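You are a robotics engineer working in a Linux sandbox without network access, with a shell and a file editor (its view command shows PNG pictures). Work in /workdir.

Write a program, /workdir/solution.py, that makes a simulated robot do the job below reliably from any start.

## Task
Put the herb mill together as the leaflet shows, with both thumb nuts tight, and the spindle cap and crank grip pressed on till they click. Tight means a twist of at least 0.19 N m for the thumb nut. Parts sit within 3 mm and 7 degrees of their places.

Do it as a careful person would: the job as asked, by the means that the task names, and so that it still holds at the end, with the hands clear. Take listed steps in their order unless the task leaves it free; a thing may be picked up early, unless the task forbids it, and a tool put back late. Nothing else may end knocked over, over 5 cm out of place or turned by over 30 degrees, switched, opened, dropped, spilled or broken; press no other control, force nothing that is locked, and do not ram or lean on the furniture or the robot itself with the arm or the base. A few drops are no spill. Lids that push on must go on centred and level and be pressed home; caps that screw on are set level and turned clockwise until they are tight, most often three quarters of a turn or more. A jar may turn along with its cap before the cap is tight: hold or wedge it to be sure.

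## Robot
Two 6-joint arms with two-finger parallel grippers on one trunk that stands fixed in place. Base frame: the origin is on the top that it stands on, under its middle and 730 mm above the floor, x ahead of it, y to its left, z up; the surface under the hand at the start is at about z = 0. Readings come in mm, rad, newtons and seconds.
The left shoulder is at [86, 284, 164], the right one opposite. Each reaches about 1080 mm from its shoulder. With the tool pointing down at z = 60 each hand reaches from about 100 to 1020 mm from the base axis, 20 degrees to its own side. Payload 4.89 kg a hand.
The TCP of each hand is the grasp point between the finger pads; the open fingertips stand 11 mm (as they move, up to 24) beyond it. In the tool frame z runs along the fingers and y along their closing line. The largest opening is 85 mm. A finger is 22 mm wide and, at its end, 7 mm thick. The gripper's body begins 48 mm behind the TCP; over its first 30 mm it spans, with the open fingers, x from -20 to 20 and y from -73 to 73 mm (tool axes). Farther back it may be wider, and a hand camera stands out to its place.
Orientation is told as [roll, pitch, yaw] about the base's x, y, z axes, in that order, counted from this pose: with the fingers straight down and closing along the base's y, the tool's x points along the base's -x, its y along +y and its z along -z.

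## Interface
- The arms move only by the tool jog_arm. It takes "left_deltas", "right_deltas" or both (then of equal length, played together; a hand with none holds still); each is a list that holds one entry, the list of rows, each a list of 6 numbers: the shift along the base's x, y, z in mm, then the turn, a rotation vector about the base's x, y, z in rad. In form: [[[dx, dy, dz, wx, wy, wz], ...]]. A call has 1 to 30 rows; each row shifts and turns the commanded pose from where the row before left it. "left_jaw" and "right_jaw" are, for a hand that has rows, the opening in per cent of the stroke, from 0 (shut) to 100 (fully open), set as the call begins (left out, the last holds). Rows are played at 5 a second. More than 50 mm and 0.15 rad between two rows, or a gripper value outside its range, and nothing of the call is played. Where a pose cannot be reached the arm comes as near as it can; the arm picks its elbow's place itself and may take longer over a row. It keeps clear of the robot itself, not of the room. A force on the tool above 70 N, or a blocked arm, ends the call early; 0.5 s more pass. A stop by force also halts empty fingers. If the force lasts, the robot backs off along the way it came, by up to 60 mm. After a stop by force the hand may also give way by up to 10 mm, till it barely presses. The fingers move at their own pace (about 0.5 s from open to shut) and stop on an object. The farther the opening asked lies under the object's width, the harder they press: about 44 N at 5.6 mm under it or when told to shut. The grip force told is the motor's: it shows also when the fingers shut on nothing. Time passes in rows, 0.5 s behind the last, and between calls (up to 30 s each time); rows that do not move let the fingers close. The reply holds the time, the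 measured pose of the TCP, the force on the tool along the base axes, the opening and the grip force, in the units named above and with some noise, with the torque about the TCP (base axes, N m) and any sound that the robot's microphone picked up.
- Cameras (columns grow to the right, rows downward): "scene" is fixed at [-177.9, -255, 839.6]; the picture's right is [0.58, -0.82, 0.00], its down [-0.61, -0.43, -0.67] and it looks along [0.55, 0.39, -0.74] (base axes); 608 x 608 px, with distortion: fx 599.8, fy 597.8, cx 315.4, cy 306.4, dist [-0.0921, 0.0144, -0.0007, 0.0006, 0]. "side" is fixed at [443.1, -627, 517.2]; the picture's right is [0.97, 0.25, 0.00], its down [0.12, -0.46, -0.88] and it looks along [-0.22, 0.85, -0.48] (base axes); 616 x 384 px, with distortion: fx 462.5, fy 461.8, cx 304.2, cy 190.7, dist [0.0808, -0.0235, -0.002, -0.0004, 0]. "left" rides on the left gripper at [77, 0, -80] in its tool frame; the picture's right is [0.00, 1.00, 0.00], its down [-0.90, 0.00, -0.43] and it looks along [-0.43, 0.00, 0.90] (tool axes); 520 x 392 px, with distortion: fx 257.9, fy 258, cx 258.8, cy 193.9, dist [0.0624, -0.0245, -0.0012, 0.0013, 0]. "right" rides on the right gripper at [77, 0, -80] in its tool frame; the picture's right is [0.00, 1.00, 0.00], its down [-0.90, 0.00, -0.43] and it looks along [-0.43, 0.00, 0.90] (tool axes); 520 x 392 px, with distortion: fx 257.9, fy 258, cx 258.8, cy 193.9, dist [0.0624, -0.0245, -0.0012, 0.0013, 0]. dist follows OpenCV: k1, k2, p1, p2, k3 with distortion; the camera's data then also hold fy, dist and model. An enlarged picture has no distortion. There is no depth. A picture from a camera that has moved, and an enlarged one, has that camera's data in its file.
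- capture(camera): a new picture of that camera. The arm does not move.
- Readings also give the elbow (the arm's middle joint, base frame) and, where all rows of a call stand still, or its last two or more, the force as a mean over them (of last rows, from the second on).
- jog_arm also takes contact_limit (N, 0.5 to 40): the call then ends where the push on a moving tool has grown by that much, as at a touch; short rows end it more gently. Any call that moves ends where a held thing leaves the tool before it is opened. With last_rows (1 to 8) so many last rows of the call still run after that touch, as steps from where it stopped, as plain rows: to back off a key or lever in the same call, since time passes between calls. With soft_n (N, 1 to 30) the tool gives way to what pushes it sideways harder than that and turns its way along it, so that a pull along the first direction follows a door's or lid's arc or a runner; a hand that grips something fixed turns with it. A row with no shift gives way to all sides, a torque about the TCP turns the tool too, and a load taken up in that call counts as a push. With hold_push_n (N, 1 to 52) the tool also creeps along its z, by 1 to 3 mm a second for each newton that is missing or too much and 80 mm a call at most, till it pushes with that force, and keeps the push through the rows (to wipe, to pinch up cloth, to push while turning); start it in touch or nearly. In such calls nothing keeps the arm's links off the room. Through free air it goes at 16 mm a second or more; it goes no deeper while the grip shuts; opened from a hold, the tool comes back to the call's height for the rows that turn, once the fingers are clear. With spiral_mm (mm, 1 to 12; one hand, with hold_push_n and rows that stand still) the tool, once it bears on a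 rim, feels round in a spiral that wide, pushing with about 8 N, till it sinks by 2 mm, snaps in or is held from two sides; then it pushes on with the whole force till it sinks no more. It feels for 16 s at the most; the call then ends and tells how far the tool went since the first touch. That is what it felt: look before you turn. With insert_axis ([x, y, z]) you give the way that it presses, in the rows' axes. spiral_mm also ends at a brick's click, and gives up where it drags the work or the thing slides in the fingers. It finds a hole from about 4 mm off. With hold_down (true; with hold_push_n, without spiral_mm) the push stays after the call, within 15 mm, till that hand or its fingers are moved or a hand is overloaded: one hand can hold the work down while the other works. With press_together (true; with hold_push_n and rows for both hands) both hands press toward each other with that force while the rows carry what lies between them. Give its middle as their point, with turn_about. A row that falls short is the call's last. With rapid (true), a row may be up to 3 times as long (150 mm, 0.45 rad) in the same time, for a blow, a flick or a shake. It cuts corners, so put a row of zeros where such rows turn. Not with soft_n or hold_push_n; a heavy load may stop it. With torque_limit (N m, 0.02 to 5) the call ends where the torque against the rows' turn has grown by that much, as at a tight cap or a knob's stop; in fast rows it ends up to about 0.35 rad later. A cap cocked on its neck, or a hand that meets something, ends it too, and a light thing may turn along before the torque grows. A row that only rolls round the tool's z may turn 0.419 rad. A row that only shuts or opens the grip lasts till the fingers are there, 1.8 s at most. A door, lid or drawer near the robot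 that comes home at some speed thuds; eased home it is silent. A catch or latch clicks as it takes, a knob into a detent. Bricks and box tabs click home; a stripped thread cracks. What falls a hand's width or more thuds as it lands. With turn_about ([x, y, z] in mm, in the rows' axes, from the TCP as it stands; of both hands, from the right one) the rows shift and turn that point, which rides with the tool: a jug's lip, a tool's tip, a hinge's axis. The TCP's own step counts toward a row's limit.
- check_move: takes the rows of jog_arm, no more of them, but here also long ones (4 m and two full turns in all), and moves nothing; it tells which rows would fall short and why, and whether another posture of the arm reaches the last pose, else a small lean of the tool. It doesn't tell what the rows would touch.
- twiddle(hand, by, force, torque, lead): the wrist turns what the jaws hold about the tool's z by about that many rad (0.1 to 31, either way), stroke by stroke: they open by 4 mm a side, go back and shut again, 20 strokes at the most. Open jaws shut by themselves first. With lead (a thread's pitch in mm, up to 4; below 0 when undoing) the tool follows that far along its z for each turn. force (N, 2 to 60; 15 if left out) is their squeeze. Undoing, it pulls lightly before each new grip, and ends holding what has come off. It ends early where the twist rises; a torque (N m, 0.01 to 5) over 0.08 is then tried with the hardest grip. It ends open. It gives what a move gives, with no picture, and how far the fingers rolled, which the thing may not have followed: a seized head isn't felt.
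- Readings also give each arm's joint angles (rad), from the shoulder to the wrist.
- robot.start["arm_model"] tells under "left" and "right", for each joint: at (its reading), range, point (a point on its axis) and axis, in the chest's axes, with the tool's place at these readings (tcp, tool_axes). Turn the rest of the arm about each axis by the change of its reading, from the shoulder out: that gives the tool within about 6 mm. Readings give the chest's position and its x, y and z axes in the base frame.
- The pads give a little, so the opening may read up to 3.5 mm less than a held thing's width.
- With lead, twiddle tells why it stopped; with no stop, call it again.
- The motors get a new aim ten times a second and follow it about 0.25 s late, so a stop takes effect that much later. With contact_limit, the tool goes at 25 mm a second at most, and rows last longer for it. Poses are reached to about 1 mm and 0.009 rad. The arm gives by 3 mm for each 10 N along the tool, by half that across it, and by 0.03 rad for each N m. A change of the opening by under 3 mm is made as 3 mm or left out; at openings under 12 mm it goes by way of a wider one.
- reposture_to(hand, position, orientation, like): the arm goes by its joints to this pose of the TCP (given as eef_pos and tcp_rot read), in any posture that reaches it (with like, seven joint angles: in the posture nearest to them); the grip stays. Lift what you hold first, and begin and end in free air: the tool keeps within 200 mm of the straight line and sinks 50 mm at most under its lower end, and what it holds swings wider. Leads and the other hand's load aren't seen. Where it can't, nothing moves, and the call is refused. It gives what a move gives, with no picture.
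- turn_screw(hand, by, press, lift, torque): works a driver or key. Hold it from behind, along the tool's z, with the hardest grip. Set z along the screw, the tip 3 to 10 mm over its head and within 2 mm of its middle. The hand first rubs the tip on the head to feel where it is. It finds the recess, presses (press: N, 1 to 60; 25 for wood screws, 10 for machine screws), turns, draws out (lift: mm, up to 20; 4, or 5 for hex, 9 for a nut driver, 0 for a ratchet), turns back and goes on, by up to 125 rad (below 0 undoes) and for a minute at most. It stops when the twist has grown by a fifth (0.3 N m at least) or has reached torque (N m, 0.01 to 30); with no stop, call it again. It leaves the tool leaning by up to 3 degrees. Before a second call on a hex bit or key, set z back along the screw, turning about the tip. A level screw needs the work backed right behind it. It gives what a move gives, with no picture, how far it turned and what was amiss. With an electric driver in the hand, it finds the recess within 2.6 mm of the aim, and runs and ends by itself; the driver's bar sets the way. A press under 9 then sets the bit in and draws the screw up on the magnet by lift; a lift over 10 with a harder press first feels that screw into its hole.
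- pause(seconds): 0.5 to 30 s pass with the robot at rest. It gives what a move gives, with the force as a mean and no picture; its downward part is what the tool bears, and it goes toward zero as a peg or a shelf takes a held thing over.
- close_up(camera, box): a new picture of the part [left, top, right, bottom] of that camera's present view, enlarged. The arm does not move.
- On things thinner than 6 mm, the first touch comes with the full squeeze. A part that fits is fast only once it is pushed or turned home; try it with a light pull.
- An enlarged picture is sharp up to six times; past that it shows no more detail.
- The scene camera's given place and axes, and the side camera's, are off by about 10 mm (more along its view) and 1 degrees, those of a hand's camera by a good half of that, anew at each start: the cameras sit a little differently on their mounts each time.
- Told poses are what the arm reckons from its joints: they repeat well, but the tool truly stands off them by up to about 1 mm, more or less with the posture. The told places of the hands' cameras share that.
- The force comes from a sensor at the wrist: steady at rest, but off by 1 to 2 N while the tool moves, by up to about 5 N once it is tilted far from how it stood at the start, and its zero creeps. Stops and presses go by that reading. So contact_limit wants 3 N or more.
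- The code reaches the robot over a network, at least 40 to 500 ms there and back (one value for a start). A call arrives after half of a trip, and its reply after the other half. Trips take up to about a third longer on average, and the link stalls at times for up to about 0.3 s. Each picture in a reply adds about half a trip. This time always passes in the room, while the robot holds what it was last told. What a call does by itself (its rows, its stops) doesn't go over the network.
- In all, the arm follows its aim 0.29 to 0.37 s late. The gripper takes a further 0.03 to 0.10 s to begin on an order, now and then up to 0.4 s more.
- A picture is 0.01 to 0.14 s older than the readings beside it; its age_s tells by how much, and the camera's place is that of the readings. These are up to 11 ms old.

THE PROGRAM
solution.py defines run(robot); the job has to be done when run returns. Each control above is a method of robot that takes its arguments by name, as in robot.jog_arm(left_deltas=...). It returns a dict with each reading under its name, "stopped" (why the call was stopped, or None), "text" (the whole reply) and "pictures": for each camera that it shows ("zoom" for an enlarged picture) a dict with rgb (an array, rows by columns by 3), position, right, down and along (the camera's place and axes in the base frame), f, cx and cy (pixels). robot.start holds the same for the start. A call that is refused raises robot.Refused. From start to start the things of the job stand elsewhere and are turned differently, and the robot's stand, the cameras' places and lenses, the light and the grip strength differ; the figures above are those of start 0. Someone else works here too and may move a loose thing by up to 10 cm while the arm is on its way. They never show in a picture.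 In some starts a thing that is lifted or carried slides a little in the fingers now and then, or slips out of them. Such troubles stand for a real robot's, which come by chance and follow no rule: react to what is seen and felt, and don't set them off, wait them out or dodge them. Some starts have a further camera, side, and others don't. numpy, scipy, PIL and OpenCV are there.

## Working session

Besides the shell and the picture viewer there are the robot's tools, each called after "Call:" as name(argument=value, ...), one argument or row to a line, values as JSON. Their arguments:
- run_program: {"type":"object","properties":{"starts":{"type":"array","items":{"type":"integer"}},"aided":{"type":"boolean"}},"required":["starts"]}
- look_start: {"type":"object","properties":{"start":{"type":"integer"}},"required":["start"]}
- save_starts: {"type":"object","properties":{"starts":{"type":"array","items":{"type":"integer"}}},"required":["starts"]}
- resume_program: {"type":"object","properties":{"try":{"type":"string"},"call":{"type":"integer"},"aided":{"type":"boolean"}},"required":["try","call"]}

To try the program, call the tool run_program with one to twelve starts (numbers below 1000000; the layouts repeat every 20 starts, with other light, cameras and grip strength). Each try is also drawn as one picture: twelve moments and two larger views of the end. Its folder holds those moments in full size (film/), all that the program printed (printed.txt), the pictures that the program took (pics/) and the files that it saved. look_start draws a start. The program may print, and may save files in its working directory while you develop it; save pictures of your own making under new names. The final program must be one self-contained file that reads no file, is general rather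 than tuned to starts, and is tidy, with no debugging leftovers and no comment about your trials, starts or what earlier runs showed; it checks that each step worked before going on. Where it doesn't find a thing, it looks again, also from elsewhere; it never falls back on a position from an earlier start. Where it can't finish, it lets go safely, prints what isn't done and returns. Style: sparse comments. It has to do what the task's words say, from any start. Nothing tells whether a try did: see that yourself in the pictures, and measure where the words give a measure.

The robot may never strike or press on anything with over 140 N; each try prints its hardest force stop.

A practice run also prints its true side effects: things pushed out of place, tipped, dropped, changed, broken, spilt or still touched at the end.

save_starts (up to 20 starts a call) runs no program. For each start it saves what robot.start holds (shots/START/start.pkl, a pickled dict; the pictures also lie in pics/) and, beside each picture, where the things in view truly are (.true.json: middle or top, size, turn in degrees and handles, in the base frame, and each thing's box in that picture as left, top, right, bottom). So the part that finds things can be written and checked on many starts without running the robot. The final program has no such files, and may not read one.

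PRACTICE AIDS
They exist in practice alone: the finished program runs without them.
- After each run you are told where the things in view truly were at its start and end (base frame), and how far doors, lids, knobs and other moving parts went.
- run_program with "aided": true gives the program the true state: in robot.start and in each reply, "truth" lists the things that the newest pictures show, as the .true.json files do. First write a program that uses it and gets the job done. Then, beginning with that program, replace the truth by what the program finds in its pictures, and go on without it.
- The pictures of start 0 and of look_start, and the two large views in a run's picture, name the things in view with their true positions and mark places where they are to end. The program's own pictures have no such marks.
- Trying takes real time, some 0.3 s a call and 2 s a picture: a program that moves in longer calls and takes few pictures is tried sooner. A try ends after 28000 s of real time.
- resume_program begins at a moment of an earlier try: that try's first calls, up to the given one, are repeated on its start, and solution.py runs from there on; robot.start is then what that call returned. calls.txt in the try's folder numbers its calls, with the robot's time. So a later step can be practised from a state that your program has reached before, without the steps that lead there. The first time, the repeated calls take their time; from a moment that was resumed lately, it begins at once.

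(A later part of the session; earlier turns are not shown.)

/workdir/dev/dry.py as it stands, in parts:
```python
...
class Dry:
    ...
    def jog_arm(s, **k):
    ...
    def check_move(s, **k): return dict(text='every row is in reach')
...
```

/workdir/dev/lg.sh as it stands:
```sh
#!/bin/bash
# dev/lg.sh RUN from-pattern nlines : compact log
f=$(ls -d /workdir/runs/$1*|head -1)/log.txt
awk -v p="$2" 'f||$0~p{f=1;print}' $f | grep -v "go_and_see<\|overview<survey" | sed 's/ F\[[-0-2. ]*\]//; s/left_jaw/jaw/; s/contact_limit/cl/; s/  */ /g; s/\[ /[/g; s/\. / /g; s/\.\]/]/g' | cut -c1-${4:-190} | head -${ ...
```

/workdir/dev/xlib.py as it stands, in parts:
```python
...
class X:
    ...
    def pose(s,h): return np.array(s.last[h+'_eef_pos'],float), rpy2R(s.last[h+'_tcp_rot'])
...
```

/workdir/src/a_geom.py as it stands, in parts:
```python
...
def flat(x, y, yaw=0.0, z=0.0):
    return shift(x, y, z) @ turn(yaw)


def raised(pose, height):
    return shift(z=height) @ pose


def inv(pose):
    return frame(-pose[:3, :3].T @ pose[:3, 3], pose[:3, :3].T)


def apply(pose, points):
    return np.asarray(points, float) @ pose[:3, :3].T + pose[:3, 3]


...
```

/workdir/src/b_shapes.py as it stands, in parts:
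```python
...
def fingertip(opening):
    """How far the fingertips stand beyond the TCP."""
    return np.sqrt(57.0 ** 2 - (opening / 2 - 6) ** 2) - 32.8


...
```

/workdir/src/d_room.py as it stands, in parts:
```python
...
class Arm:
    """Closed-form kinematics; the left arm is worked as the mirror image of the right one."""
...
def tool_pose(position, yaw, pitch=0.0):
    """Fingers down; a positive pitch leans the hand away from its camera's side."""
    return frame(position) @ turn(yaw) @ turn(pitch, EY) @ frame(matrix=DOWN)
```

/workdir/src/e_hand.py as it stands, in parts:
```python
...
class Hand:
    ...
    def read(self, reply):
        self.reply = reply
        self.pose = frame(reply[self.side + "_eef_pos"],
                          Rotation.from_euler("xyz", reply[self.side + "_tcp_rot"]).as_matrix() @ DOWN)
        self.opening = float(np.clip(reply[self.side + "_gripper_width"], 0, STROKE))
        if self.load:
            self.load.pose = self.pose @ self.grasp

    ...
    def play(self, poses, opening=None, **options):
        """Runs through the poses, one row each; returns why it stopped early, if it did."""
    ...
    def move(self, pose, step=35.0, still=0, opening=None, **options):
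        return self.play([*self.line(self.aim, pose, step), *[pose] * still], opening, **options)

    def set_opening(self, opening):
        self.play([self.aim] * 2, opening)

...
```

```bash
cd /workdir; dev/lg.sh 020 "== slide_in" 60 300| grep -v "follow<travel<overview\|take<lift\|follow<travel<go_and"; echo ......; dev/lg.sh 020 "== screw_on" 120 330| grep -v "settle<\|follow<travel<overview\|take<lift\|follow<travel<go_and" | head -90
```

```text
== slide_in drawer
 fit30 inspect<see drawer q0.79 d[-0.1 0.9 0 0 0 -0.6] at [394.4 416 0 ] yaw 18.3
#93 t134 rise<lift<fetch l [390 428 69.1] [0 0 -72] w55.9 g28 
 TRUTH drawer [386.0, 441.0, 58.0] yaw 18.0 tilt 0 z [39.0, 78.0]
 fit32 check_hold<lift drawer q0.79 d[0.1 0.3 -0 -0 -0 0.3] at [394.1 415.8 39.5] yaw 18.5
 fit33 check_hold<lift drawer q0.80 d[0.1 0 10.1 -0.7 0 0.3] at [394.2 415.5 39.6] yaw 18.5
#96 t140 follow<travel<approach l [228.5 187.9 61.6] [0 -0 175] w55.9 g29 
 TRUTH drawer [243.0, 186.0, 48.0] yaw -95.0 tilt 4 z [26.0, 71.0]
 fit34 check_hold<approach drawer q0.75 d[0.2 1 -0.6 -0 0 -0.7] at [216.5 188.1 31.3] yaw -95.1
 fit35 check_hold<approach drawer q0.78 d[-0.4 -2.9 8.4 -5 0 -0.2] at [212.6 189.1 30.3] yaw -94.6
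 fit36 approach<slide_in housing q0.92 d[-0.3 -1.1 0 0 0 0 ] at [354.3 178.1 0 ] yaw -94.3
#99 t142 settle<approach<slide_in l [235.3 187.7 42.8] [0 0 176] w55.9 g28 F[-2 -0 3] 
 TRUTH drawer [250.0, 187.0, 30.0] yaw -94.0 tilt 2 z [10.0, 51.0]
#100 t144 settle<approach<slide_in l [235.3 187.8 42.6] [0 0 176] w55.9 g29 
#101 t145 slide_in<fit<run l [248.5 186.3 41.9] [0 0 176] w55.9 g29 cl=5 stopped in row 6 (left hand): TOUCH
 TRUTH drawer [263.0, 185.0, 30.0] yaw -94.0 tilt 1 z [10.0, 49.0]
#102 t146 slide_in<fit<run l [235.1 187.6 41.9] [0 0 176] w55.9 g29 
!! slide_in: the drawer did not go into its opening
#103 t148 rise<back_off<fit l [234.8 187.7 50 ] [0 0 176] w55.9 g29 
 TRUTH drawer [249.0, 187.0, 38.0] yaw -94.0 tilt 1 z [18.0, 58.0]
== slide_in drawer
#105 t150 follow<travel<approach l [226.9 187.8 61.7] [0 0 176] w55.9 g28 
 TRUTH drawer [241.0, 187.0, 50.0] yaw -94.0 tilt 1 z [30.0, 70.0]
 fit37 check_hold<approach drawer q0.73 d[0.2 -0.2 0.3 0 0 0.3] at [214.5 187.8 31.8] yaw -93.9
 fit38 check_hold<approach drawer q0.76 d[-0.3 -1.5 9.9 -1.9 -0 0.2] at [213.2 188.4 31.5] yaw -94.0
 fit39 approach<slide_in housing q0.94 d[0.1 -1.3 0 0 0 -0 ] at [354.1 177.7 0 ] yaw -94.4
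#108 t152 settle<approach<slide_in l [234.7 187.5 42 ] [0 0 176] w55.9 g29 
#109 t153 settle<approach<slide_in l [234.7 187.5 42.1] [0 0 176] w55.9 g29 
#110 t154 settle<approach<slide_in l [235.7 187.5 41.7] [0 0 176] w55.9 g28 
#111 t157 slide_in<fit<run l [281.1 183.7 42 ] [0 0 176] w55.9 g29 cl=5 
 TRUTH drawer [295.0, 182.0, 30.0] yaw -94.0 tilt 1 z [10.0, 49.0]
#112 t159 slide_in<fit<run l [281 183.3 41.1] [0 0 176] w55.9 g29 cl=3 stopped in row 3 (left hand): TOUCH
#113 t160 set_opening<let_go<slide_in l [281 183.3 41.1] [0 0 176] w66.2 g0 jaw=77.5 
#114 t162 rise<slide_in<fit l [280.8 183.5 86.5] [0 0 176] w66.2 g0 
#116 t168 follow<travel<slide_in l [225.7 188 74.8] [0 -0 -4] w0.0 g21 jaw=0 
#117 t170 slide_in<fit<run l [225.4 188 44.5] [0 -0 -4] w0.0 g21 cl=5 
#118 t173 slide_in<fit<run l [273.4 185.1 44.2] [0 0 -5] w0.0 g20 cl=5 stopped in row 13 (left hand): TOUCH
 TRUTH drawer [338.0, 179.0, 29.0] yaw -94.0 tilt 0 z [10.0, 48.0]
#119 t174 slide_in<fit<run l [263.4 185.7 44.1] [0 0 -5] w0.0 g21 
#120 t176 rise<slide_in<fit l [263 185.6 94.7] [0 0 -5] w0.0 g21 
== is_seated drawer
 fit40 measure_mill<is_seated housing q0.90 d[0.1 0.1 0 0 0 0 ] at [355.5 177.6 0 ] yaw -94.3
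 fit41 is_seated<fit drawer q0.91 d[-0.2 0.6 -0.2 0.5 0.3 0.1] at [311.4 181.1 9.8] yaw -94.3
 fit42 is_seated<fit drawer q0.89 d[-0.2 24.6 -0.3 0.6 0.4 0.1] at [311.5 181.2 9.7] yaw -94.3
 -> True
== slip_on spindle
 fit43 inspect<see stand q0.90 d[0.2 -0.1 0 0 0 0.1] at [363.6 326.2 0 ] yaw 27.4
#139 t195 rise<lift<fetch l [363.5 326.4 136.5] [0 0 -3] w8.1 g28 
......
== screw_on nut
 fit97 inspect<see nut q0.76 d[0.2 -0.3 0 0 0 0 ] at [203.7 -2.7 0 ] yaw 0.0
#294 t372 rise<lift<fetch l [203.8 -2.7 67.9] [0 0 -30] w24.8 g29 
 TRUTH nut [204.0, -3.0, 51.0] yaw -53.0 tilt 0 z [40.0, 62.0]
 fit99 check_hold<lift nut q0.78 d[-0.5 0.2 0.4 0 0 0 ] at [203.2 -2.8 40.3] yaw -0.0
 fit100 check_hold<lift nut q0.78 d[-0.5 0.2 10.5 0 0 0 ] at [203.2 -2.8 40.4] yaw -0.0
#297 t375 follow<travel<approach l [351.3 114.9 137.6] [0 0 -64] w24.8 g29 
 TRUTH nut [352.0, 115.0, 121.0] yaw -87.0 tilt 0 z [110.0, 132.0]
 fit101 check_hold<approach nut q0.77 d[-0.1 0 0.2 -0 0 -0 ] at [350.6 115 110.3] yaw -34.3
 fit102 check_hold<approach nut q0.76 d[-0.2 0 10.3 -0 0 -0 ] at [350.5 115.1 110.5] yaw -34.3
 fit103 approach<screw_on housing q0.79 d[-0.4 -0.3 0 0 0 -0.1] at [354.9 177.9 0 ] yaw -94.4
#300 t377 lower<screw_on<fit l [350.9 115.1 127.4] [0 0 -64] w24.8 g28 cl=4 stopped in row 5 (left hand): TOUCH
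 TRUTH nut [351.0, 116.0, 111.0] yaw -86.0 tilt 0 z [100.0, 122.0]
#301 t379 set_opening<let_go<screw_on l [350.8 115.1 127.3] [0 0 -64] w36.3 g0 jaw=43.3 
#305 t431 screw_on<fit<run l [350.1 115.9 134.9] [0 -0 -60] w37.7 g0 by=12.5 force=15 torque=0.26 lead=1 fingers rolled: 12.497 | strokes: 6
 TRUTH nut [351.0, 116.0, 109.0] yaw -76.0 tilt 0 z [98.0, 120.0]
#309 t485 screw_on<fit<run l [349.7 115.7 134.8] [1 1 -56] w37.7 g0 by=12.5 force=15 torque=0.26 lead=1 fingers rolled: 12.497 | strokes: 6
 TRUTH nut [350.0, 116.0, 107.0] yaw -71.0 tilt 0 z [96.0, 118.0]
#313 t538 screw_on<fit<run l [349.3 115.3 132.8] [1 -0 -53] w37.7 g0 by=12.5 force=15 torque=0.26 lead=1 fingers rolled: 12.497 | strokes: 6
 TRUTH hopper [354.0, 178.0, 111.0] yaw -95.0 tilt 0 z [90.0, 132.0]
 TRUTH nut [350.0, 116.0, 105.0] yaw -67.0 tilt 0 z [94.0, 116.0]
#317 t554 screw_on<fit<run l [349.8 115.2 132.5] [0 0 -36] w37.7 g0 by=12.5 force=15 torque=0.26 lead=1 fingers rolled: 0.506 | strokes: 2 | stopped: the twist at the wrist rose to the torque asked for
 TRUTH nut [350.0, 116.0, 105.0] yaw -109.0 tilt 0 z [94.0, 116.0]
#321 t569 screw_on<fit<run l [349.9 115.4 132.6] [-0 -0 -38] w37.7 g0 by=1.5 force=15 torque=0.26 lead=1 fingers rolled: 0.017 | strokes: 2 | stopped: the twist at the wrist rose to the torque asked for
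#322 t571 rise<screw_on<fit l [349.9 115.4 172.2] [-0 -0 -38] w37.7 g0 
== is_seated nut
 fit104 measure_mill<is_seated housing q0.84 d[0.5 -0.7 0 0 0 -0.5] at [354.4 177.1 0 ] yaw -94.8
 fit105 measure_mill<is_seated spindle q0.87 d[-0.1 0 0.1 0.1 -0.1 0.3] at [354.4 177.1 48.1] yaw -95.2
 fit106 is_seated<fit nut q0.80 d[-0.2 0.2 0.3 0.1 0.2 0 ] at [349.5 115.5 94.1] yaw -94.8
 fit107 is_seated<fit nut q0.80 d[-0.3 0.3 -28.8 0.3 0.3 0 ] at [349.5 115.5 94 ] yaw -94.8
 -> True
== screw_on nut
 fit108 inspect<see nut q0.67 d[-0.7 -0.5 0 0 0 0 ] at [461.9 186.3 0 ] yaw 0.0
#345 t595 rise<lift<fetch l [461.9 186.5 67.7] [-0 -0 -150] w24.4 g29 
 TRUTH nut [463.0, 187.0, 51.0] yaw 19.0 tilt 1 z [40.0, 62.0]
 fit110 check_hold<lift nut q0.78 d[0.9 0.4 0.2 0 0 0 ] at [461.9 186.6 40.6] yaw 0.0
 fit111 check_hold<lift nut q0.78 d[0.8 0.2 9.9 0 0 0 ] at [461.7 186.5 40.3] yaw 0.0
#348 t598 follow<travel<approach l [359.2 239.1 137 ] [-0 0 -125] w24.4 g28 
 TRUTH nut [360.0, 240.0, 121.0] yaw 44.0 tilt 1 z [110.0, 132.0]
 fit112 check_hold<approach nut q0.78 d[0.2 0.2 0.3 0 0 0 ] at [359.2 239.3 110.3] yaw 25.2
 fit113 check_hold<approach nut q0.78 d[0.3 0.2 10.4 0 0 0 ] at [359.2 239.4 110.4] yaw 25.2
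 fit114 approach<screw_on housing q0.82 d[-1.3 -0.2 0 0 0 -0 ] at [354.4 178.4 0 ] yaw -94.8
#353 t603 lower<screw_on<fit l [358.7 238.4 127.2] [-0 0 -125] w24.4 g29 cl=4 stopped in row 5 (left hand): TOUCH
 TRUTH nut [360.0, 239.0, 111.0] yaw 44.0 tilt 0 z [100.0, 122.0]
#354 t604 set_opening<let_go<screw_on l [358.7 238.4 127.1] [-0 0 -125] w36.3 g0 jaw=42.8 
#356 t647 screw_on<fit<run l [352.6 232 144.1] [-1 0 25] w0.0 g24 by=12.5 force=15 torque=0.26 lead=1 fingers rolled: 3.665 | strokes: 2 | stopped: the grip shut on nothing
 TRUTH housing [347.0, 158.0, 52.0] yaw -96.0 tilt 0 z [0.0, 104.0]
 TRUTH drawer [341.0, 159.0, 29.0] yaw -96.0 tilt 0 z [10.0, 48.0]
 TRUTH spindle [359.0, 157.0, 103.0] yaw -96.0 tilt 0 z [48.0, 157.0]
 TRUTH spring [359.0, 157.0, 72.0] yaw -144.0 tilt 0 z [66.0, 78.0]
 TRUTH cone [359.0, 157.0, 88.0] yaw 151.0 tilt 0 z [78.0, 98.0]
 TRUTH ring [359.0, 157.0, 75.0] yaw 75.0 tilt 0 z [60.0, 90.0]
 TRUTH hopper [359.0, 158.0, 111.0] yaw -96.0 tilt 0 z [90.0, 132.0]
 TRUTH nut [366.0, 218.0, 110.0] yaw -173.0 tilt 0 z [99.0, 121.0]
 TRUTH nut [353.0, 95.0, 105.0] yaw -111.0 tilt 0 z [94.0, 116.0]
#360 t652 screw_on<fit<run l [359.9 238.8 144.1] [0 0 25] w0.0 g23 by=12.5 force=15 torque=0.26 lead=1 fingers rolled: 0.0 | strokes: 0 | stopped: the jaws are shut, and hold nothing
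#364 t658 screw_on<fit<run l [359 239.1 144.2] [0 0 25] w0.0 g24 by=12.5 force=15 torque=0.26 lead=1 fingers rolled: 0.0 | strokes: 0 | stopped: the jaws are shut, and hold nothing
#368 t664 screw_on<fit<run l [360.2 238.8 144.1] [0 -0 25] w0.0 g24 by=12.5 force=15 torque=0.26 lead=1 fingers rolled: 0.0 | strokes: 0 | stopped: the jaws are shut, and hold nothing
#372 t669 screw_on<fit<run l [359.9 238.8 144.2] [-0 -0 25] w0.0 g23 by=12.5 force=15 torque=0.26 lead=1 fingers rolled: 0.0 | strokes: 0 | stopped: the jaws are shut, and hold nothing
#376 t675 screw_on<fit<run l [360.1 238.8 144.2] [0 -0 25] w0.0 g23 by=12.5 force=15 torque=0.26 lead=1 fingers rolled: 0.0 | strokes: 0 | stopped: the jaws are shut, and hold nothing
#380 t680 screw_on<fit<run l [360 238.9 144.8] [-0 0 25] w0.0 g23 by=12.5 force=15 torque=0.26 lead=1 fingers rolled: 0.0 | strokes: 0 | stopped: the jaws are shut, and hold nothing
#384 t686 screw_on<fit<run l [359.9 238.7 144.9] [-0 0 25] w0.0 g24 by=12.5 force=15 torque=0.26 lead=1 fingers rolled: 0.0 | strokes: 0 | stopped: the jaws are shut, and hold nothing
#388 t691 screw_on<fit<run l [360 239 144.7] [-0 0 25] w0.0 g23 by=12.5 force=15 torque=0.26 lead=1 fingers rolled: 0.0 | strokes: 0 | stopped: the jaws are shut, and hold nothing
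```

```bash
cd /workdir; grep -n "^#35[0-7] " runs/020_start6/log.txt | cut -c1-400; sed -n 350,358p runs/020_start6/calls.txt; ls runs/020_start6/film; ls runs/020_start6/pics | tail -80 | head -40 | tr '\n' ' '
```

```text
405:#351 t600 settle<approach<screw_on l [359.2 239.1 137.1] [  -0.   -0. -125.] w24.4 g29 F[ 0. -0.  0.]  
406:#352 t601 settle<approach<screw_on l [358.5 238.1 137. ] [  -0.   -0. -125.] w24.4 g28 F[ 0.  0. -0.]  
407:#353 t603 lower<screw_on<fit l [358.7 238.4 127.2] [  -0.    0. -125.] w24.4 g29 F[ 0. -0.  0.] contact_limit=4 stopped in row 5 (left hand): TOUCH
409:#354 t604 set_opening<let_go<screw_on l [358.7 238.4 127.1] [  -0.    0. -125.] w36.3 g0 F[ 0.  0. -0.] left_jaw=42.8 
410:#355 t605 settle<screw_on<fit l [359.6 239.2 137.3] [  -0.    0. -125.] w36.3 g0 F[-0.  0. -0.]  
411:#356 t647 screw_on<fit<run l [352.6 232.  144.1] [-1.  0. 25.] w0.0 g24 F[ 0. -0.  0.] by=12.5 force=15 torque=0.26 lead=1 fingers rolled: 3.665 | strokes: 2 | stopped: the grip shut on nothing
421:#357 t648 settle<screw_on<fit l [359.1 239.3 144.2] [ 0.  0. 25.] w0.0 g23 F[-1. -0. -0.]  
350 598.6 s close_up
351 600.0 s jog_arm
352 601.1 s jog_arm
353 602.8 s jog_arm
354 604.1 s jog_arm
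355 605.2 s jog_arm
356 646.8 s twiddle
357 647.9 s jog_arm
358 649.0 s jog_arm
00_0s.png
01_25s.png
02_87s.png
03_115s.png
04_159s.png
05_199s.png
06_281s.png
07_350s.png
08_600s.png
09_758s.png
10_983s.png
11_1070s.png
222_zoom.json 222_zoom.png 229_zoom.json 229_zoom.png 233_zoom.json 233_zoom.png 234_zoom.json 234_zoom.png 245_zoom.json 245_zoom.png 249_zoom.json 249_zoom.png 250_zoom.json 250_zoom.png 251_zoom.json 251_zoom.png 255_zoom.json 255_zoom.png 258_zoom.json 258_zoom.png 266_zoom.json 266_zoom.png 269_zoom.json 269_zoom.png 270_zoom.json 270_zoom.png 279_zoom.json 279_zoom.png 283_zoom.json 283_zoom.png 284_zoom.json 284_zoom.png 285_zoom.json 285_zoom.png 289_zoom.json 289_zoom.png 292_zoom.json 292_zoom.png 300_zoom.json 300_zoom.png 
```

View /workdir/runs/020_start6/film.png

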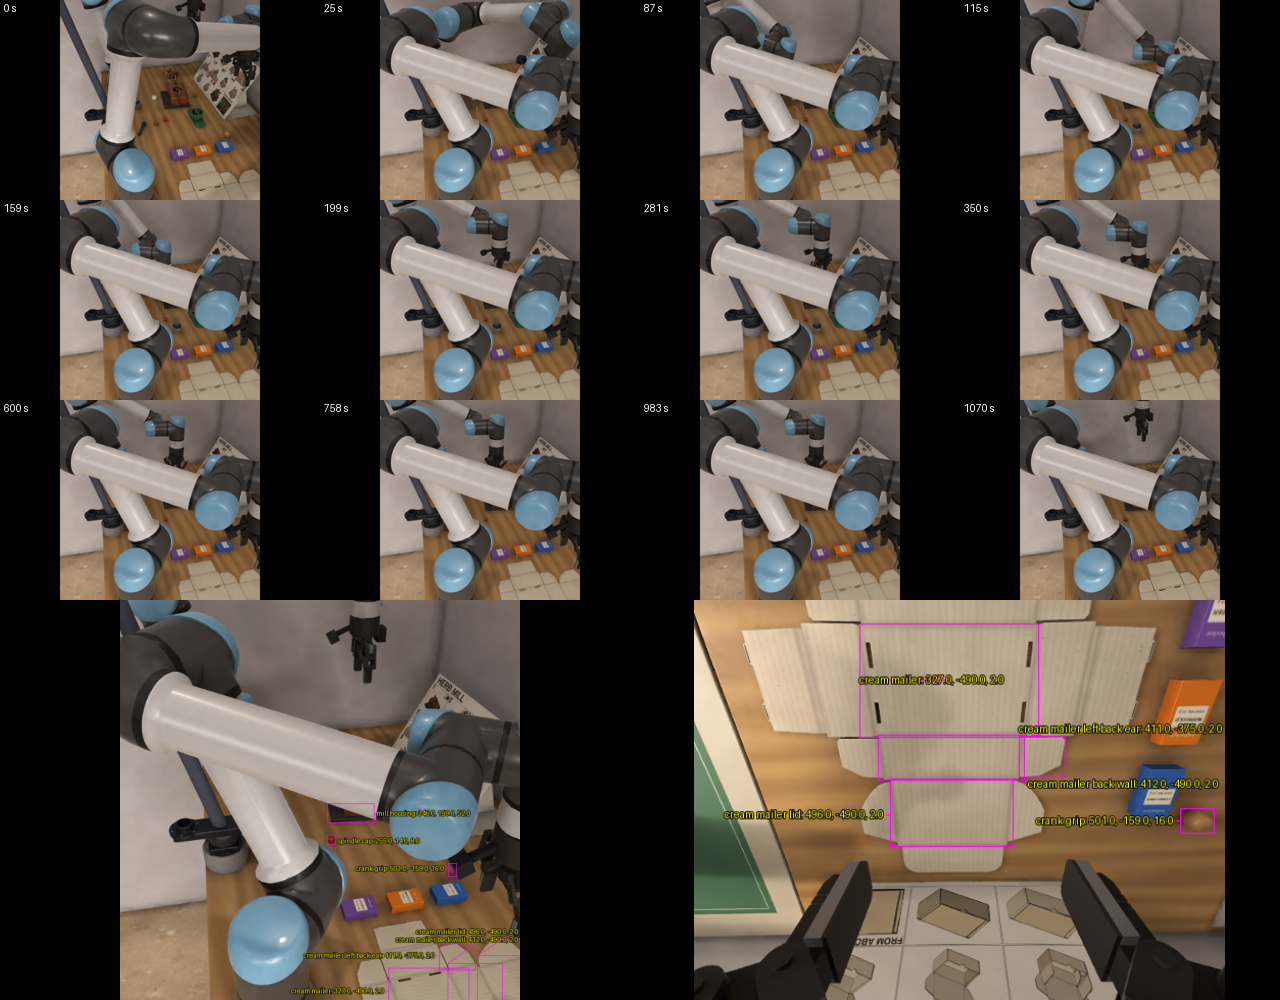

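```bash
cd /workdir; cat > solution.py <<'E'
import numpy as np
def show(r,tag):
    print(tag, r['clock'], r['left_eef_pos'], np.degrees(r['left_tcp_rot']).round(1), np.degrees(r['left_joint angles']).round(1), r['left_elbow'], r['left_ft_force'], r['left_moment'], r['stopped'], [ (k,v) for k,v in r.items() if 'allow' in k])
def run(robot):
    r=robot.start; show(r,'start')
    for s in (1,-1):
        print(robot.check_move(left_deltas=[[[0,0,0,0,0,s*0.2]]*30])['text'][:900])
    for s,n in ((1,4),(-1,4),(-1,4),(1,4)):
        for i in range(n):
            r=robot.jog_arm(left_deltas=[[[0,0,0,0,0,s*0.14]]*4+[[0]*6]]); show(r,'roll')
            if r['stopped'] or 'reach' in r['text']: print(r['text'][-500:])
E
```

```text
(no output)
```

Call:
resume_program(
  try="020_start6",
  call=355,
  aided=true,
)

```text
start 6: the program ran to its end; ended at 631 s after 18 calls; force stops 0; side effects: none; picture: runs/021_start6/film.png
truly, at the start (base frame, mm): mill housing middle [343.0, 179.0, 52.0], turned -94.0 degrees; catch drawer middle [387.0, 441.0, 19.0], turned 18.0 degrees; spindle middle [364.0, 327.0, 59.0], turned -62.0 degrees; burr spring middle [233.0, 117.0, 6.0], turned -133.0 degrees; cone burr middle [236.0, 213.0, 10.0], turned 178.0 degrees; ring burr middle [130.0, 154.0, 15.0], turned 84.0 degrees; hopper middle [409.0, -2.0, 21.0], turned -88.0 degrees; crank middle [132.0, -25.0, 10.0], turned -116.0 degrees; thumb nut middle [463.0, 187.0, 11.0], turned 20.0 degrees; thumb nut middle [204.0, -3.0, 11.0], turned -53.0 degrees; spindle cap middle [255.0, 14.0, 8.0], turned 52.0 degrees; crank grip middle [501.0, -159.0, 16.0], turned 109.0 degrees; cornflower tea packet middle [460.0, -222.0, 10.0], turned -90.0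 degrees; leaflet middle [619.0, 168.0, 133.0], turned -87.0 degrees; marigold tea packet middle [360.0, -222.0, 10.0], turned -90.0 degrees; spindle stand middle [364.0, 327.0, 15.0], turned -62.0 degrees
truly, at the end (base frame, mm): mill housing middle [342.0, 178.0, 52.0], turned -95.0 degrees; catch drawer middle [337.0, 179.0, 29.0], turned -95.0 degrees; spindle middle [355.0, 177.0, 103.0], turned -95.0 degrees; burr spring middle [354.0, 177.0, 72.0], turned -143.0 degrees; cone burr middle [355.0, 177.0, 88.0], turned 152.0 degrees; ring burr middle [355.0, 177.0, 75.0], turned 76.0 degrees; hopper middle [354.0, 178.0, 111.0], turned -95.0 degrees; crank middle [132.0, -25.0, 10.0], turned -116.0 degrees; thumb nut middle [360.0, 239.0, 111.0], turned 44.0 degrees; thumb nut middle [350.0, 116.0, 105.0], turned -110.0 degrees; spindle cap middle [255.0, 14.0, 8.0], turned 52.0 degrees; crank grip middle [501.0, -159.0, 16.0], turned 109.0 degrees; spindle stand middle [364.0, 327.0, 15.0], turned -63.0 degrees; cream mailer back wall middle [412.0, -490.0, 2.0], turned to -0.0 degrees (shut 90.0, open 0.0); cream mailer middle [327.0, -490.0, 2.0], turned -90.0 degrees; leaflet middle [619.0, 168.0, 133.0], turned -87.0 degrees
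truly, parts that move: cream mailer back wall turns from 90 (shut) to 0 (open) degrees: -0 at the start, -0 to -0 on the way, -0 at the end; cream mailer left back ear turns from 90 (shut) to 0 (open) degrees: 0 at the start, 0 to 0 on the way, 0 at the end; cream mailer lid turns from 90 (shut) to 0 (open) degrees: -0 at the start, -0 to -0 on the way, -0 at the end; cream mailer left inner wall turns from 90 (shut) to 0 (open) degrees: 0 at the start, 0 to 0 on the way, 0 at the end
 [0.1, 0.0, 164.0]
chest axes: [[1.0, 0.0, 0.0], [0.0, 1.0, 0.0], [0.0, 0.0, 1.0]]
roll 623.4 [359.8, 236.8, 138.0] [ -0.3   0.3 175.2] [   9.2  -15.9    0.   135.5  119.8   90.4 -175.6] [-56.2, 432.0, 573.1] [2.5, 3.9, 2.1] [-0.06, 0.02, 0.06] None [("left joints allow a turn about the tool's z of", [0.0, -6.109])]
he shoulder); short by 1.0 mm and 0.14 rad)
right_eef_pos: [390.2, -478.8, 253.7]
right_tcp_rot: [0.001, 0.0, -0.002]
right_ft_force: [-0.3, 0.4, 0.4]
right_moment: [-0.07, -0.03, -0.02]
right_gripper_width: 85.1
right_grip_force: 0.1
right_joint angles: [-0.588, -0.44, 0.0, 2.145, 1.705, 1.569, -0.586]
right_elbow: [-87.0, -313.8, 548.9]
left joints allow a turn about the tool's z of: [0.0, -6.109]
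chest position: [0.1, 0.0, 164.0]
chest axes: [[1.0, 0.0, 0.0], [0.0, 1.0, 0.0], [0.0, 0.0, 1.0]]
roll 624.3 [359.9, 236.1, 138.0] [ -0.5   0.4 174.6] [   9.5  -15.9    0.   135.4  119.9   90.5 -175.9] [-56.2, 432.0, 573.1] [1.5, 4.5, -0.1] [-0.03, -0.08, 0.05] None [("left joints allow a turn about the tool's z of", [0.0, -6.109])]
he shoulder); short by 1.0 mm and 0.14 rad)
right_eef_pos: [390.2, -478.8, 253.7]
right_tcp_rot: [0.001, 0.0, -0.002]
right_ft_force: [-0.6, 0.1, 0.5]
right_moment: [-0.02, -0.07, -0.02]
right_gripper_width: 85.1
right_grip_force: 0.0
right_joint angles: [-0.588, -0.44, 0.0, 2.145, 1.705, 1.569, -0.586]
right_elbow: [-87.0, -313.8, 548.9]
left joints allow a turn about the tool's z of: [0.0, -6.109]
chest position: [0.1, 0.0, 164.0]
chest axes: [[1.0, 0.0, 0.0], [0.0, 1.0, 0.0], [0.0, 0.0, 1.0]]
roll 626.0 [359.3, 235.1, 137.2] [  -0.7    0.3 -152.9] [   9.9  -15.5    0.   135.1  119.4   90.7 -143.1] [-53.1, 433.0, 574.2] [0.1, 0.7, -0.2] [-0.05, -0.04, 0.02] None [("left joints allow a turn about the tool's z of", [0.524, -5.411])]
roll 627.7 [359.2, 235.1, 137.2] [  -0.7    0.3 -120.9] [   9.7  -15.4    0.   134.9  119.    90.5 -111.2] [-51.9, 432.1, 574.1] [0.0, 0.1, -0.4] [-0.02, -0.01, 0.0] None [("left joints allow a turn about the tool's z of", [1.047, -4.887])]
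roll 629.4 [359.1, 235.1, 137.1] [ -0.7   0.3 -89. ] [  9.5 -15.4   0.  134.9 118.8  90.2 -79.5] [-51.9, 432.1, 574.1] [-0.1, 0.7, 0.1] [-0.09, -0.04, 0.01] None [("left joints allow a turn about the tool's z of", [1.571, -4.363])]
roll 631.1 [359.1, 235.1, 136.9] [ -0.6   0.3 -56.7] [  9.2 -15.5   0.  135.  118.8  89.8 -47.5] [-52.9, 431.0, 573.8] [0.0, 0.7, 0.3] [-0.09, 0.0, 0.01] None [("left joints allow a turn about the tool's z of", [2.094, -3.84])]
```

```bash
cd /workdir; grep -v "^right_\|^chest\|^left joints\|^$" runs/021_start6/printed.txt | cut -c1-600 | sed 's/left joints allow a turn about the tool.s z of//' | head -40
```

```text
start 605.2 [359.6, 239.1, 137.4] [-1.000e-01  0.000e+00 -1.247e+02] [   8.6  -16.     0.   135.5  119.4   90.  -116.1] [-57.0, 431.1, 572.2] [-0.3, 0.3, -0.3] [-0.03, -0.05, 0.0] None [("", [0.873, -5.061])]
left hand would fall short: row 26, 27, 28, 29, 30 (row 26: joint 6 at its end (1 is at the shoulder); short by 1.0 mm and 0.105 rad; another posture of the arm reaches the last pose)
left hand would fall short: row 6, 7, 8, 9, 10, 11, 12, 13, 14, 15, 16, 17, 18, 19, 20, 21, 22 (row 6: joint 6 at its end (1 is at the shoulder); short by 2.0 mm and 0.157 rad; another posture of the arm reaches the last pose)
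roll 607.1 [359.6, 239.1, 137.3] [ -0.1   0.  -92.7] [  8.6 -16.1   0.  135.5 119.4  90.  -84.2] [-57.0, 431.1, 572.2] [0.0, 0.5, -0.7] [-0.08, -0.02, 0.0] None [("", [1.571, -4.538])]
roll 608.8 [359.7, 239.1, 137.2] [  0.    0.  -60.5] [  8.6 -16.1   0.  135.6 119.5  90.  -52. ] [-57.0, 431.1, 572.2] [-0.6, 0.8, -0.8] [-0.13, -0.1, 0.0] None [("", [2.094, -3.84])]
roll 610.5 [359.7, 239.1, 137.1] [  0.    0.  -28.5] [  8.6 -16.1   0.  135.6 119.6  90.  -19.9] [-57.0, 431.1, 572.2] [-0.7, 0.3, -0.7] [-0.05, -0.11, -0.01] None [("", [2.618, -3.316])]
roll 612.3 [359.7, 239.4, 137.3] [0.1 0.1 3.5] [  8.6 -16.    0.  135.5 119.4  90.1  12.1] [-57.1, 431.0, 573.1] [-0.5, 1.9, 0.8] [0.05, 0.01, -0.02] None [("", [3.142, -2.793])]
roll 614.0 [359.5, 238.7, 137.6] [  0.1   0.  -28.6] [  8.7 -16.1   0.  135.6 119.5  90.1 -19.9] [-58.3, 431.0, 572.0] [0.0, 0.8, -0.3] [-0.11, -0.02, 0.01] None [("", [2.618, -3.316])]
roll 615.7 [359.6, 238.7, 137.5] [  0.1   0.  -60.6] [  8.7 -16.1   0.  135.6 119.6  90.  -51.9] [-58.3, 431.0, 572.0] [-0.1, 0.0, -0.8] [0.0, -0.03, 0.0] None [("", [2.094, -3.84])]
roll 617.4 [359.7, 238.7, 137.4] [  0.   -0.1 -92.8] [  8.6 -16.1   0.  135.6 119.5  89.9 -84.2] [-58.3, 431.0, 572.0] [0.0, 0.2, -0.3] [-0.02, -0.02, 0.0] None [("", [1.571, -4.538])]
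roll 619.1 [359.7, 238.6, 137.3] [ 0.000e+00 -1.000e-01 -1.246e+02] [   8.6  -16.1    0.   135.6  119.5   89.9 -116. ] [-57.0, 431.0, 572.0] [-0.6, 0.5, 0.0] [-0.06, -0.11, 0.01] None [("", [0.873, -5.061])]
roll 620.8 [359.8, 238.6, 137.2] [ 0.000e+00 -1.000e-01 -1.568e+02] [   8.6  -16.     0.   135.5  119.5   89.9 -148.2] [-57.0, 431.0, 573.2] [-0.6, 0.1, -0.5] [-0.01, -0.1, -0.01] None [("", [0.349, -5.585])]
roll 622.4 [360.1, 237.7, 137.8] [ -0.2   0.2 175.6] [   9.   -16.     0.   135.5  119.6   90.2 -175.5] [-57.0, 431.0, 573.2] [0.2, 4.1, 3.2] [-0.05, 0.02, 0.0] None [("", [0.0, -6.109])]
he shoulder); short by 2.0 mm and 0.07 rad)
roll 623.4 [359.8, 236.8, 138.0] [ -0.3   0.3 175.2] [   9.2  -15.9    0.   135.5  119.8   90.4 -175.6] [-56.2, 432.0, 573.1] [2.5, 3.9, 2.1] [-0.06, 0.02, 0.06] None [("", [0.0, -6.109])]
he shoulder); short by 1.0 mm and 0.14 rad)
roll 624.3 [359.9, 236.1, 138.0] [ -0.5   0.4 174.6] [   9.5  -15.9    0.   135.4  119.9   90.5 -175.9] [-56.2, 432.0, 573.1] [1.5, 4.5, -0.1] [-0.03, -0.08, 0.05] None [("", [0.0, -6.109])]
he shoulder); short by 1.0 mm and 0.14 rad)
roll 626.0 [359.3, 235.1, 137.2] [  -0.7    0.3 -152.9] [   9.9  -15.5    0.   135.1  119.4   90.7 -143.1] [-53.1, 433.0, 574.2] [0.1, 0.7, -0.2] [-0.05, -0.04, 0.02] None [("", [0.524, -5.411])]
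roll 627.7 [359.2, 235.1, 137.2] [  -0.7    0.3 -120.9] [   9.7  -15.4    0.   134.9  119.    90.5 -111.2] [-51.9, 432.1, 574.1] [0.0, 0.1, -0.4] [-0.02, -0.01, 0.0] None [("", [1.047, -4.887])]
roll 629.4 [359.1, 235.1, 137.1] [ -0.7   0.3 -89. ] [  9.5 -15.4   0.  134.9 118.8  90.2 -79.5] [-51.9, 432.1, 574.1] [-0.1, 0.7, 0.1] [-0.09, -0.04, 0.01] None [("", [1.571, -4.363])]
roll 631.1 [359.1, 235.1, 136.9] [ -0.6   0.3 -56.7] [  9.2 -15.5   0.  135.  118.8  89.8 -47.5] [-52.9, 431.0, 573.8] [0.0, 0.7, 0.3] [-0.09, 0.0, 0.01] None [("", [2.094, -3.84])]
```

```bash
cd /workdir; cat src/a_geom.py src/b_shapes.py src/c_vision.py src/d_room.py src/e_hand.py > solution.py; cat >> solution.py <<'E'
def run(robot):
    r=robot.start
    h=Hand.__new__(Hand); h.robot,h.side,h.load=robot,'left',None; h.arm=Arm((86,284,164)); h.read(r); h.aim=h.pose; h.rests=3
    H=flat(354.4,177.6,-94.8)
    h.move(raised(h.aim,70),15,still=1)
    for w in (24.7,32):
        h.move(H@tool_pose((0,85,210),0),20,still=2,opening=w)
        for hh in (10,14,18,22,26,30):
            out=[]
            for yaw in (0,20):
                z=132-hh+fingertip(w)
                h.move(H@tool_pose((0,72+(w-24.7)/2,z),yaw),15,still=2)
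                s=h.move(H@tool_pose((0,45,z),yaw),1.0,contact_limit=3)
                p=apply(inv(H),h.pose[:3,3]); out.append((p.round(1),np.round(h.reply['left_ft_force'],0),h.opening))
                h.move(H@tool_pose((0,72+(w-24.7)/2,z),yaw),8)
            print(w,hh,*out)
    print([o for o in h.reply['truth'] if 'hous' in o['name']])
E
```

```text
(no output)
```

Call:
resume_program(
  try="020_start6",
  call=355,
  aided=true,
)

```text
start 6: the program ran to its end; ended at 794 s after 75 calls; force stops 0; side effects: none; picture: runs/022_start6/film.png
truly, at the start (base frame, mm): mill housing middle [343.0, 179.0, 52.0], turned -94.0 degrees; catch drawer middle [387.0, 441.0, 19.0], turned 18.0 degrees; spindle middle [364.0, 327.0, 59.0], turned -62.0 degrees; burr spring middle [233.0, 117.0, 6.0], turned -133.0 degrees; cone burr middle [236.0, 213.0, 10.0], turned 178.0 degrees; ring burr middle [130.0, 154.0, 15.0], turned 84.0 degrees; hopper middle [409.0, -2.0, 21.0], turned -88.0 degrees; crank middle [132.0, -25.0, 10.0], turned -116.0 degrees; thumb nut middle [463.0, 187.0, 11.0], turned 20.0 degrees; thumb nut middle [204.0, -3.0, 11.0], turned -53.0 degrees; spindle cap middle [255.0, 14.0, 8.0], turned 52.0 degrees; crank grip middle [501.0, -159.0, 16.0], turned 109.0 degrees; cornflower tea packet middle [460.0, -222.0, 10.0], turned -90.0 degrees; leaflet middle [619.0, 168.0, 133.0], turned -87.0 degrees; marigold tea packet middle [360.0, -222.0, 10.0], turned -90.0 degrees; spindle stand middle [364.0, 327.0, 15.0], turned -62.0 degrees
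truly, at the end (base frame, mm): mill housing middle [342.0, 178.0, 52.0], turned -95.0 degrees; catch drawer middle [337.0, 179.0, 29.0], turned -95.0 degrees; spindle middle [355.0, 177.0, 103.0], turned -95.0 degrees; ring burr middle [354.0, 177.0, 75.0], turned 76.0 degrees; hopper middle [354.0, 178.0, 111.0], turned -95.0 degrees; thumb nut middle [360.0, 239.0, 111.0], turned 44.0 degrees; thumb nut middle [350.0, 116.0, 105.0], turned -110.0 degrees; spindle cap middle [255.0, 14.0, 8.0], turned 52.0 degrees; crank grip middle [501.0, -159.0, 16.0], turned 109.0 degrees; leaflet middle [619.0, 168.0, 133.0], turned -87.0 degrees; spindle stand middle [364.0, 327.0, 15.0], turned -63.0 degrees; cream mailer back wall middle [412.0, -490.0, 2.0], turned to -0.0 degrees (shut 90.0, open 0.0); cream mailer middle [327.0, -490.0, 2.0], turned -90.0 degrees; cream mailer left back ear middle [411.0, -375.0, 2.0], turned to 0.0 degrees (shut 90.0, open 0.0); cream mailer lid middle [496.0, -490.0, 2.0], turned to -0.0 degrees (shut 90.0, open 0.0); cream mailer right back ear middle [411.0, -605.0, 2.0], turned to 0.0 degrees (shut 90.0, open 0.0)
truly, parts that move: cream mailer back wall turns from 90 (shut) to 0 (open) degrees: -0 at the start, -0 to -0 on the way, -0 at the end; cream mailer left back ear turns from 90 (shut) to 0 (open) degrees: 0 at the start, 0 to 0 on the way, 0 at the end; cream mailer lid turns from 90 (shut) to 0 (open) degrees: -0 at the start, -0 to -0 on the way, -0 at the end; cream mailer right back ear turns from 90 (shut) to 0 (open) degrees: 0 at the start, 0 to 0 on the way, 0 at the end; cream mailer left outer wall turns from 90 (shut) to 0 (open) degrees: -0 at the start, -0 to -0 on the way, -0 at the end
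24.7 10 (array([ -0. ,  54.3, 146. ]), array([ 1., -0., -1.]), 24.8) (array([ -0.4,  54.6, 146.2]), array([ 1., -0., -0.]), 25.2)
24.7 14 (array([ -1.5,  54.9, 141.5]), array([ 1.,  0., -0.]), 25.2) (array([ -1. ,  55.1, 142.1]), array([ 1., -0., -0.]), 25.2)
24.7 18 (array([ -1.4,  54.9, 138.3]), array([1., 0., 0.]), 24.8) (array([ -1.5,  55.4, 137.8]), array([ 1.,  0., -0.]), 25.2)
24.7 22 (array([ -1.6,  54.9, 134.4]), array([ 1.,  0., -1.]), 24.8) (array([ -2. ,  55.5, 133.9]), array([ 1., -0.,  0.]), 25.2)
24.7 26 (array([ -1.9,  55.1, 130. ]), array([ 1.,  0., -1.]), 24.8) (array([ -2.2,  55.6, 130.1]), array([ 2., -0., -1.]), 24.8)
24.7 30 (array([ -2.6,  55. , 126.2]), array([ 1., -0., -0.]), 24.8) (array([ -2.6,  55.9, 126.3]), array([ 1., -0., -1.]), 25.2)
32 10 (array([ -3.1,  57.5, 146.1]), array([ 2., -0., -0.]), 31.8) (array([ -4. ,  58. , 146.3]), array([0., 0., 1.]), 31.8)
32 14 (array([ -3.6,  58.5, 141.6]), array([ 2., -0.,  0.]), 31.8) (array([ -3.9,  58.8, 142. ]), array([ 2.,  0., -0.]), 31.8)
32 18 (array([ -3.6,  58.4, 137.8]), array([ 2.,  0., -0.]), 31.8) (array([ -4.7,  58.6, 138.3]), array([2., 0., 0.]), 31.8)
32 22 (array([ -5. ,  58.5, 134.3]), array([ 2., -0., -0.]), 31.8) (array([ -5.1,  58.6, 133.7]), array([ 2.,  1., -0.]), 31.8)
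32 26 (array([ -5.1,  58.4, 130. ]), array([ 2.,  0., -1.]), 31.8) (array([ -5.5,  58.4, 130.8]), array([ 1.,  0., -0.]), 31.8)
32 30 (array([ -5.8,  58.4, 126. ]), array([ 2., -1., -0.]), 31.8) (array([ -5.9,  58.5, 126.7]), array([ 1.,  1., -0.]), 31.8)
[{'name': 'mill housing', 'centre': [342.0, 178.0, 52.0], 'size': [160.0, 135.0, 104.0], 'yaw': -95.0, 'tilt': 0, 'foot_top_z': [0.0, 104.0]}]
```

```bash
cd /workdir; cat src/a_geom.py src/b_shapes.py src/c_vision.py src/d_room.py src/e_hand.py > solution.py; cat >> solution.py <<'E'
def run(robot):
    r=robot.start
    h=Hand.__new__(Hand); h.robot,h.side,h.load=robot,'left',None; h.arm=Arm((86,284,164)); h.read(r); h.aim=h.pose; h.rests=3
    def show(tag):
        r=h.reply; T={o['name']:(o['centre'],o['yaw']) for o in r['truth'] if o['name']=='mill housing' or o['name']=='thumb nut' and o['centre'][1]>200}
        print(tag,r['clock'],r['left_eef_pos'],np.degrees(r['left_tcp_rot']).round(1),r['left_gripper_width'],r['left_grip_force'],r['left_ft_force'],r['left_moment'],(r['stopped'] or '')[:150],*T.values(), [l for l in r['text'].split('\n') if 'sound' in l or 'hear' in l])
    p=h.pose[:3,3].copy(); mid=h.yaw-np.degrees(r['left_joint angles'][-1]); show('start')
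    for i in range(9):
        h.set_opening(31); h.move(tool_pose(p,mid+160),still=1); show('back')
        h.set_opening(0); show('shut')
        s=h.move(tool_pose(p-(0,0,.9),mid-160),torque_limit=0.08); show('turned')
        if s: break
    h.play([h.aim]*3); show('rest')
    h.set_opening(31); h.move(tool_pose(p,mid+160),still=3); show('back'); h.set_opening(0); show('shut')
    for k in range(1,16):
        h.play([tool_pose(p,mid+160-2*k+1),tool_pose(p,mid+160-2*k)]+[tool_pose(p,mid+160-2*k)]*3); show(2*k)
        if 'crack' in h.reply['text']: print(h.reply['text'])
E
```

```text
(no output)
```

Call:
resume_program(
  try="020_start6",
  call=353,
  aided=true,
)

```text
start 6: the program ran to its end; ended at 646 s after 24 calls; force stops 0; side effects: hm nut0 is still touched; picture: runs/023_start6/film.png
truly, at the start (base frame, mm): mill housing middle [343.0, 179.0, 52.0], turned -94.0 degrees; catch drawer middle [387.0, 441.0, 19.0], turned 18.0 degrees; spindle middle [364.0, 327.0, 59.0], turned -62.0 degrees; burr spring middle [233.0, 117.0, 6.0], turned -133.0 degrees; cone burr middle [236.0, 213.0, 10.0], turned 178.0 degrees; ring burr middle [130.0, 154.0, 15.0], turned 84.0 degrees; hopper middle [409.0, -2.0, 21.0], turned -88.0 degrees; crank middle [132.0, -25.0, 10.0], turned -116.0 degrees; thumb nut middle [463.0, 187.0, 11.0], turned 20.0 degrees; thumb nut middle [204.0, -3.0, 11.0], turned -53.0 degrees; spindle cap middle [255.0, 14.0, 8.0], turned 52.0 degrees; crank grip middle [501.0, -159.0, 16.0], turned 109.0 degrees; cornflower tea packet middle [460.0, -222.0, 10.0], turned -90.0 degrees; leaflet middle [619.0, 168.0, 133.0], turned -87.0 degrees; marigold tea packet middle [360.0, -222.0, 10.0], turned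 -90.0 degrees; spindle stand middle [364.0, 327.0, 15.0], turned -62.0 degrees
truly, at the end (base frame, mm): mill housing middle [342.0, 178.0, 52.0], turned -95.0 degrees; catch drawer middle [337.0, 179.0, 29.0], turned -95.0 degrees; spindle middle [355.0, 177.0, 103.0], turned -95.0 degrees; burr spring middle [354.0, 177.0, 72.0], turned -143.0 degrees; cone burr middle [354.0, 177.0, 88.0], turned 152.0 degrees; ring burr middle [354.0, 177.0, 75.0], turned 76.0 degrees; hopper middle [354.0, 178.0, 111.0], turned -95.0 degrees; crank middle [132.0, -25.0, 10.0], turned -116.0 degrees; thumb nut middle [360.0, 239.0, 111.0], turned 13.0 degrees; thumb nut middle [350.0, 115.0, 105.0], turned -110.0 degrees; spindle cap middle [255.0, 14.0, 8.0], turned 52.0 degrees; crank grip middle [501.0, -159.0, 16.0], turned 109.0 degrees; spindle stand middle [364.0, 327.0, 15.0], turned -63.0 degrees; cream mailer back wall middle [412.0, -490.0, 2.0], turned to -0.0 degrees (shut 90.0, open 0.0); cream mailer middle [327.0, -490.0, 2.0], turned -90.0 degrees; leaflet middle [619.0, 168.0, 133.0], turned -87.0 degrees
truly, parts that move: cream mailer back wall turns from 90 (shut) to 0 (open) degrees: -0 at the start, -0 to -0 on the way, -0 at the end; cream mailer left back ear turns from 90 (shut) to 0 (open) degrees: 0 at the start, 0 to 0 on the way, 0 at the end; cream mailer lid turns from 90 (shut) to 0 (open) degrees: -0 at the start, -0 to -0 on the way, -0 at the end; cream mailer left inner wall turns from 90 (shut) to 0 (open) degrees: 0 at the start, 0 to 0 on the way, 0 at the end
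.9 [2.9, 3.5, -0.4] [-0.11, -0.09, 0.01]  ([342.0, 178.0, 52.0], -95.0) ([360.0, 239.0, 111.0], 40.0) []
4 623.9 [359.0, 238.6, 127.5] [-1.000e-01  0.000e+00  1.474e+02] 24.4 29.2 [0.6, 4.0, 0.2] [-0.03, -0.01, 0.01]  ([342.0, 178.0, 52.0], -95.0) ([360.0, 239.0, 111.0], 38.0) []
6 625.6 [359.1, 238.6, 127.5] [  0.    0.  145.4] 24.4 29.0 [-0.5, 4.8, 0.3] [-0.14, -0.16, 0.01]  ([342.0, 178.0, 52.0], -95.0) ([360.0, 239.0, 111.0], 36.0) []
8 627.4 [359.1, 238.6, 127.5] [1.000e-01 0.000e+00 1.434e+02] 24.4 28.7 [0.4, 3.9, 0.5] [-0.04, -0.03, -0.03]  ([342.0, 178.0, 52.0], -95.0) ([360.0, 239.0, 111.0], 34.0) []
10 629.1 [359.1, 238.6, 127.5] [  0.2   0.  141.5] 24.4 28.8 [0.8, 4.2, -0.1] [-0.05, 0.01, 0.02]  ([342.0, 178.0, 52.0], -95.0) ([360.0, 239.0, 111.0], 32.0) []
12 630.8 [359.1, 238.6, 127.5] [-1.000e-01 -2.000e-01  1.394e+02] 24.4 28.7 [-0.1, 0.6, 0.5] [-0.04, -0.05, 0.02]  ([342.0, 178.0, 52.0], -95.0) ([360.0, 239.0, 111.0], 31.0) []
14 632.5 [359.1, 238.6, 127.5] [-1.000e-01 -2.000e-01  1.373e+02] 24.4 28.8 [-0.6, 0.0, -0.2] [0.04, -0.09, 0.02]  ([342.0, 178.0, 52.0], -95.0) ([360.0, 239.0, 111.0], 29.0) []
16 634.2 [359.1, 238.6, 127.5] [  0.   -0.2 135.2] 24.4 29.1 [0.8, 3.3, -0.4] [0.06, -0.04, 0.0]  ([342.0, 178.0, 52.0], -95.0) ([360.0, 239.0, 111.0], 27.0) []
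18 635.9 [359.1, 238.6, 127.5] [  0.   -0.2 133.1] 24.4 29.3 [0.2, 0.2, 0.1] [-0.03, -0.01, 0.01]  ([342.0, 178.0, 52.0], -95.0) ([360.0, 239.0, 111.0], 25.0) []
20 637.6 [359.1, 238.6, 127.5] [  0.   -0.2 131.6] 24.4 29.2 [0.2, 0.1, 0.6] [-0.03, 0.0, 0.01]  ([342.0, 178.0, 52.0], -95.0) ([360.0, 239.0, 111.0], 23.0) []
22 639.4 [359.1, 238.6, 127.5] [ 0.000e+00 -1.000e-01  1.294e+02] 24.4 29.0 [-0.1, 0.1, 0.6] [0.0, -0.03, 0.02]  ([342.0, 178.0, 52.0], -95.0) ([360.0, 239.0, 111.0], 21.0) []
24 641.1 [359.1, 238.6, 127.5] [ 1.000e-01 -1.000e-01  1.274e+02] 24.4 28.8 [0.1, 0.0, 0.6] [0.01, 0.0, 0.03]  ([342.0, 178.0, 52.0], -95.0) ([360.0, 239.0, 111.0], 19.0) []
26 642.8 [359.1, 238.6, 127.5] [ 0.000e+00 -1.000e-01  1.254e+02] 24.4 29.0 [0.4, 0.1, 0.2] [-0.01, 0.04, 0.02]  ([342.0, 178.0, 52.0], -95.0) ([360.0, 239.0, 111.0], 17.0) []
28 644.5 [359.1, 238.6, 127.5] [ 0.000e+00 -1.000e-01  1.234e+02] 24.4 28.7 [-0.3, -0.1, 0.3] [0.02, -0.05, 0.01]  ([342.0, 178.0, 52.0], -95.0) ([360.0, 239.0, 111.0], 15.0) []
30 646.2 [359.1, 238.6, 127.5] [ 0.000e+00 -1.000e-01  1.212e+02] 24.4 28.6 [-0.5, 0.3, 0.0] [-0.03, -0.08, 0.03]  ([342.0, 178.0, 52.0], -95.0) ([360.0, 239.0, 111.0], 13.0) []
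```

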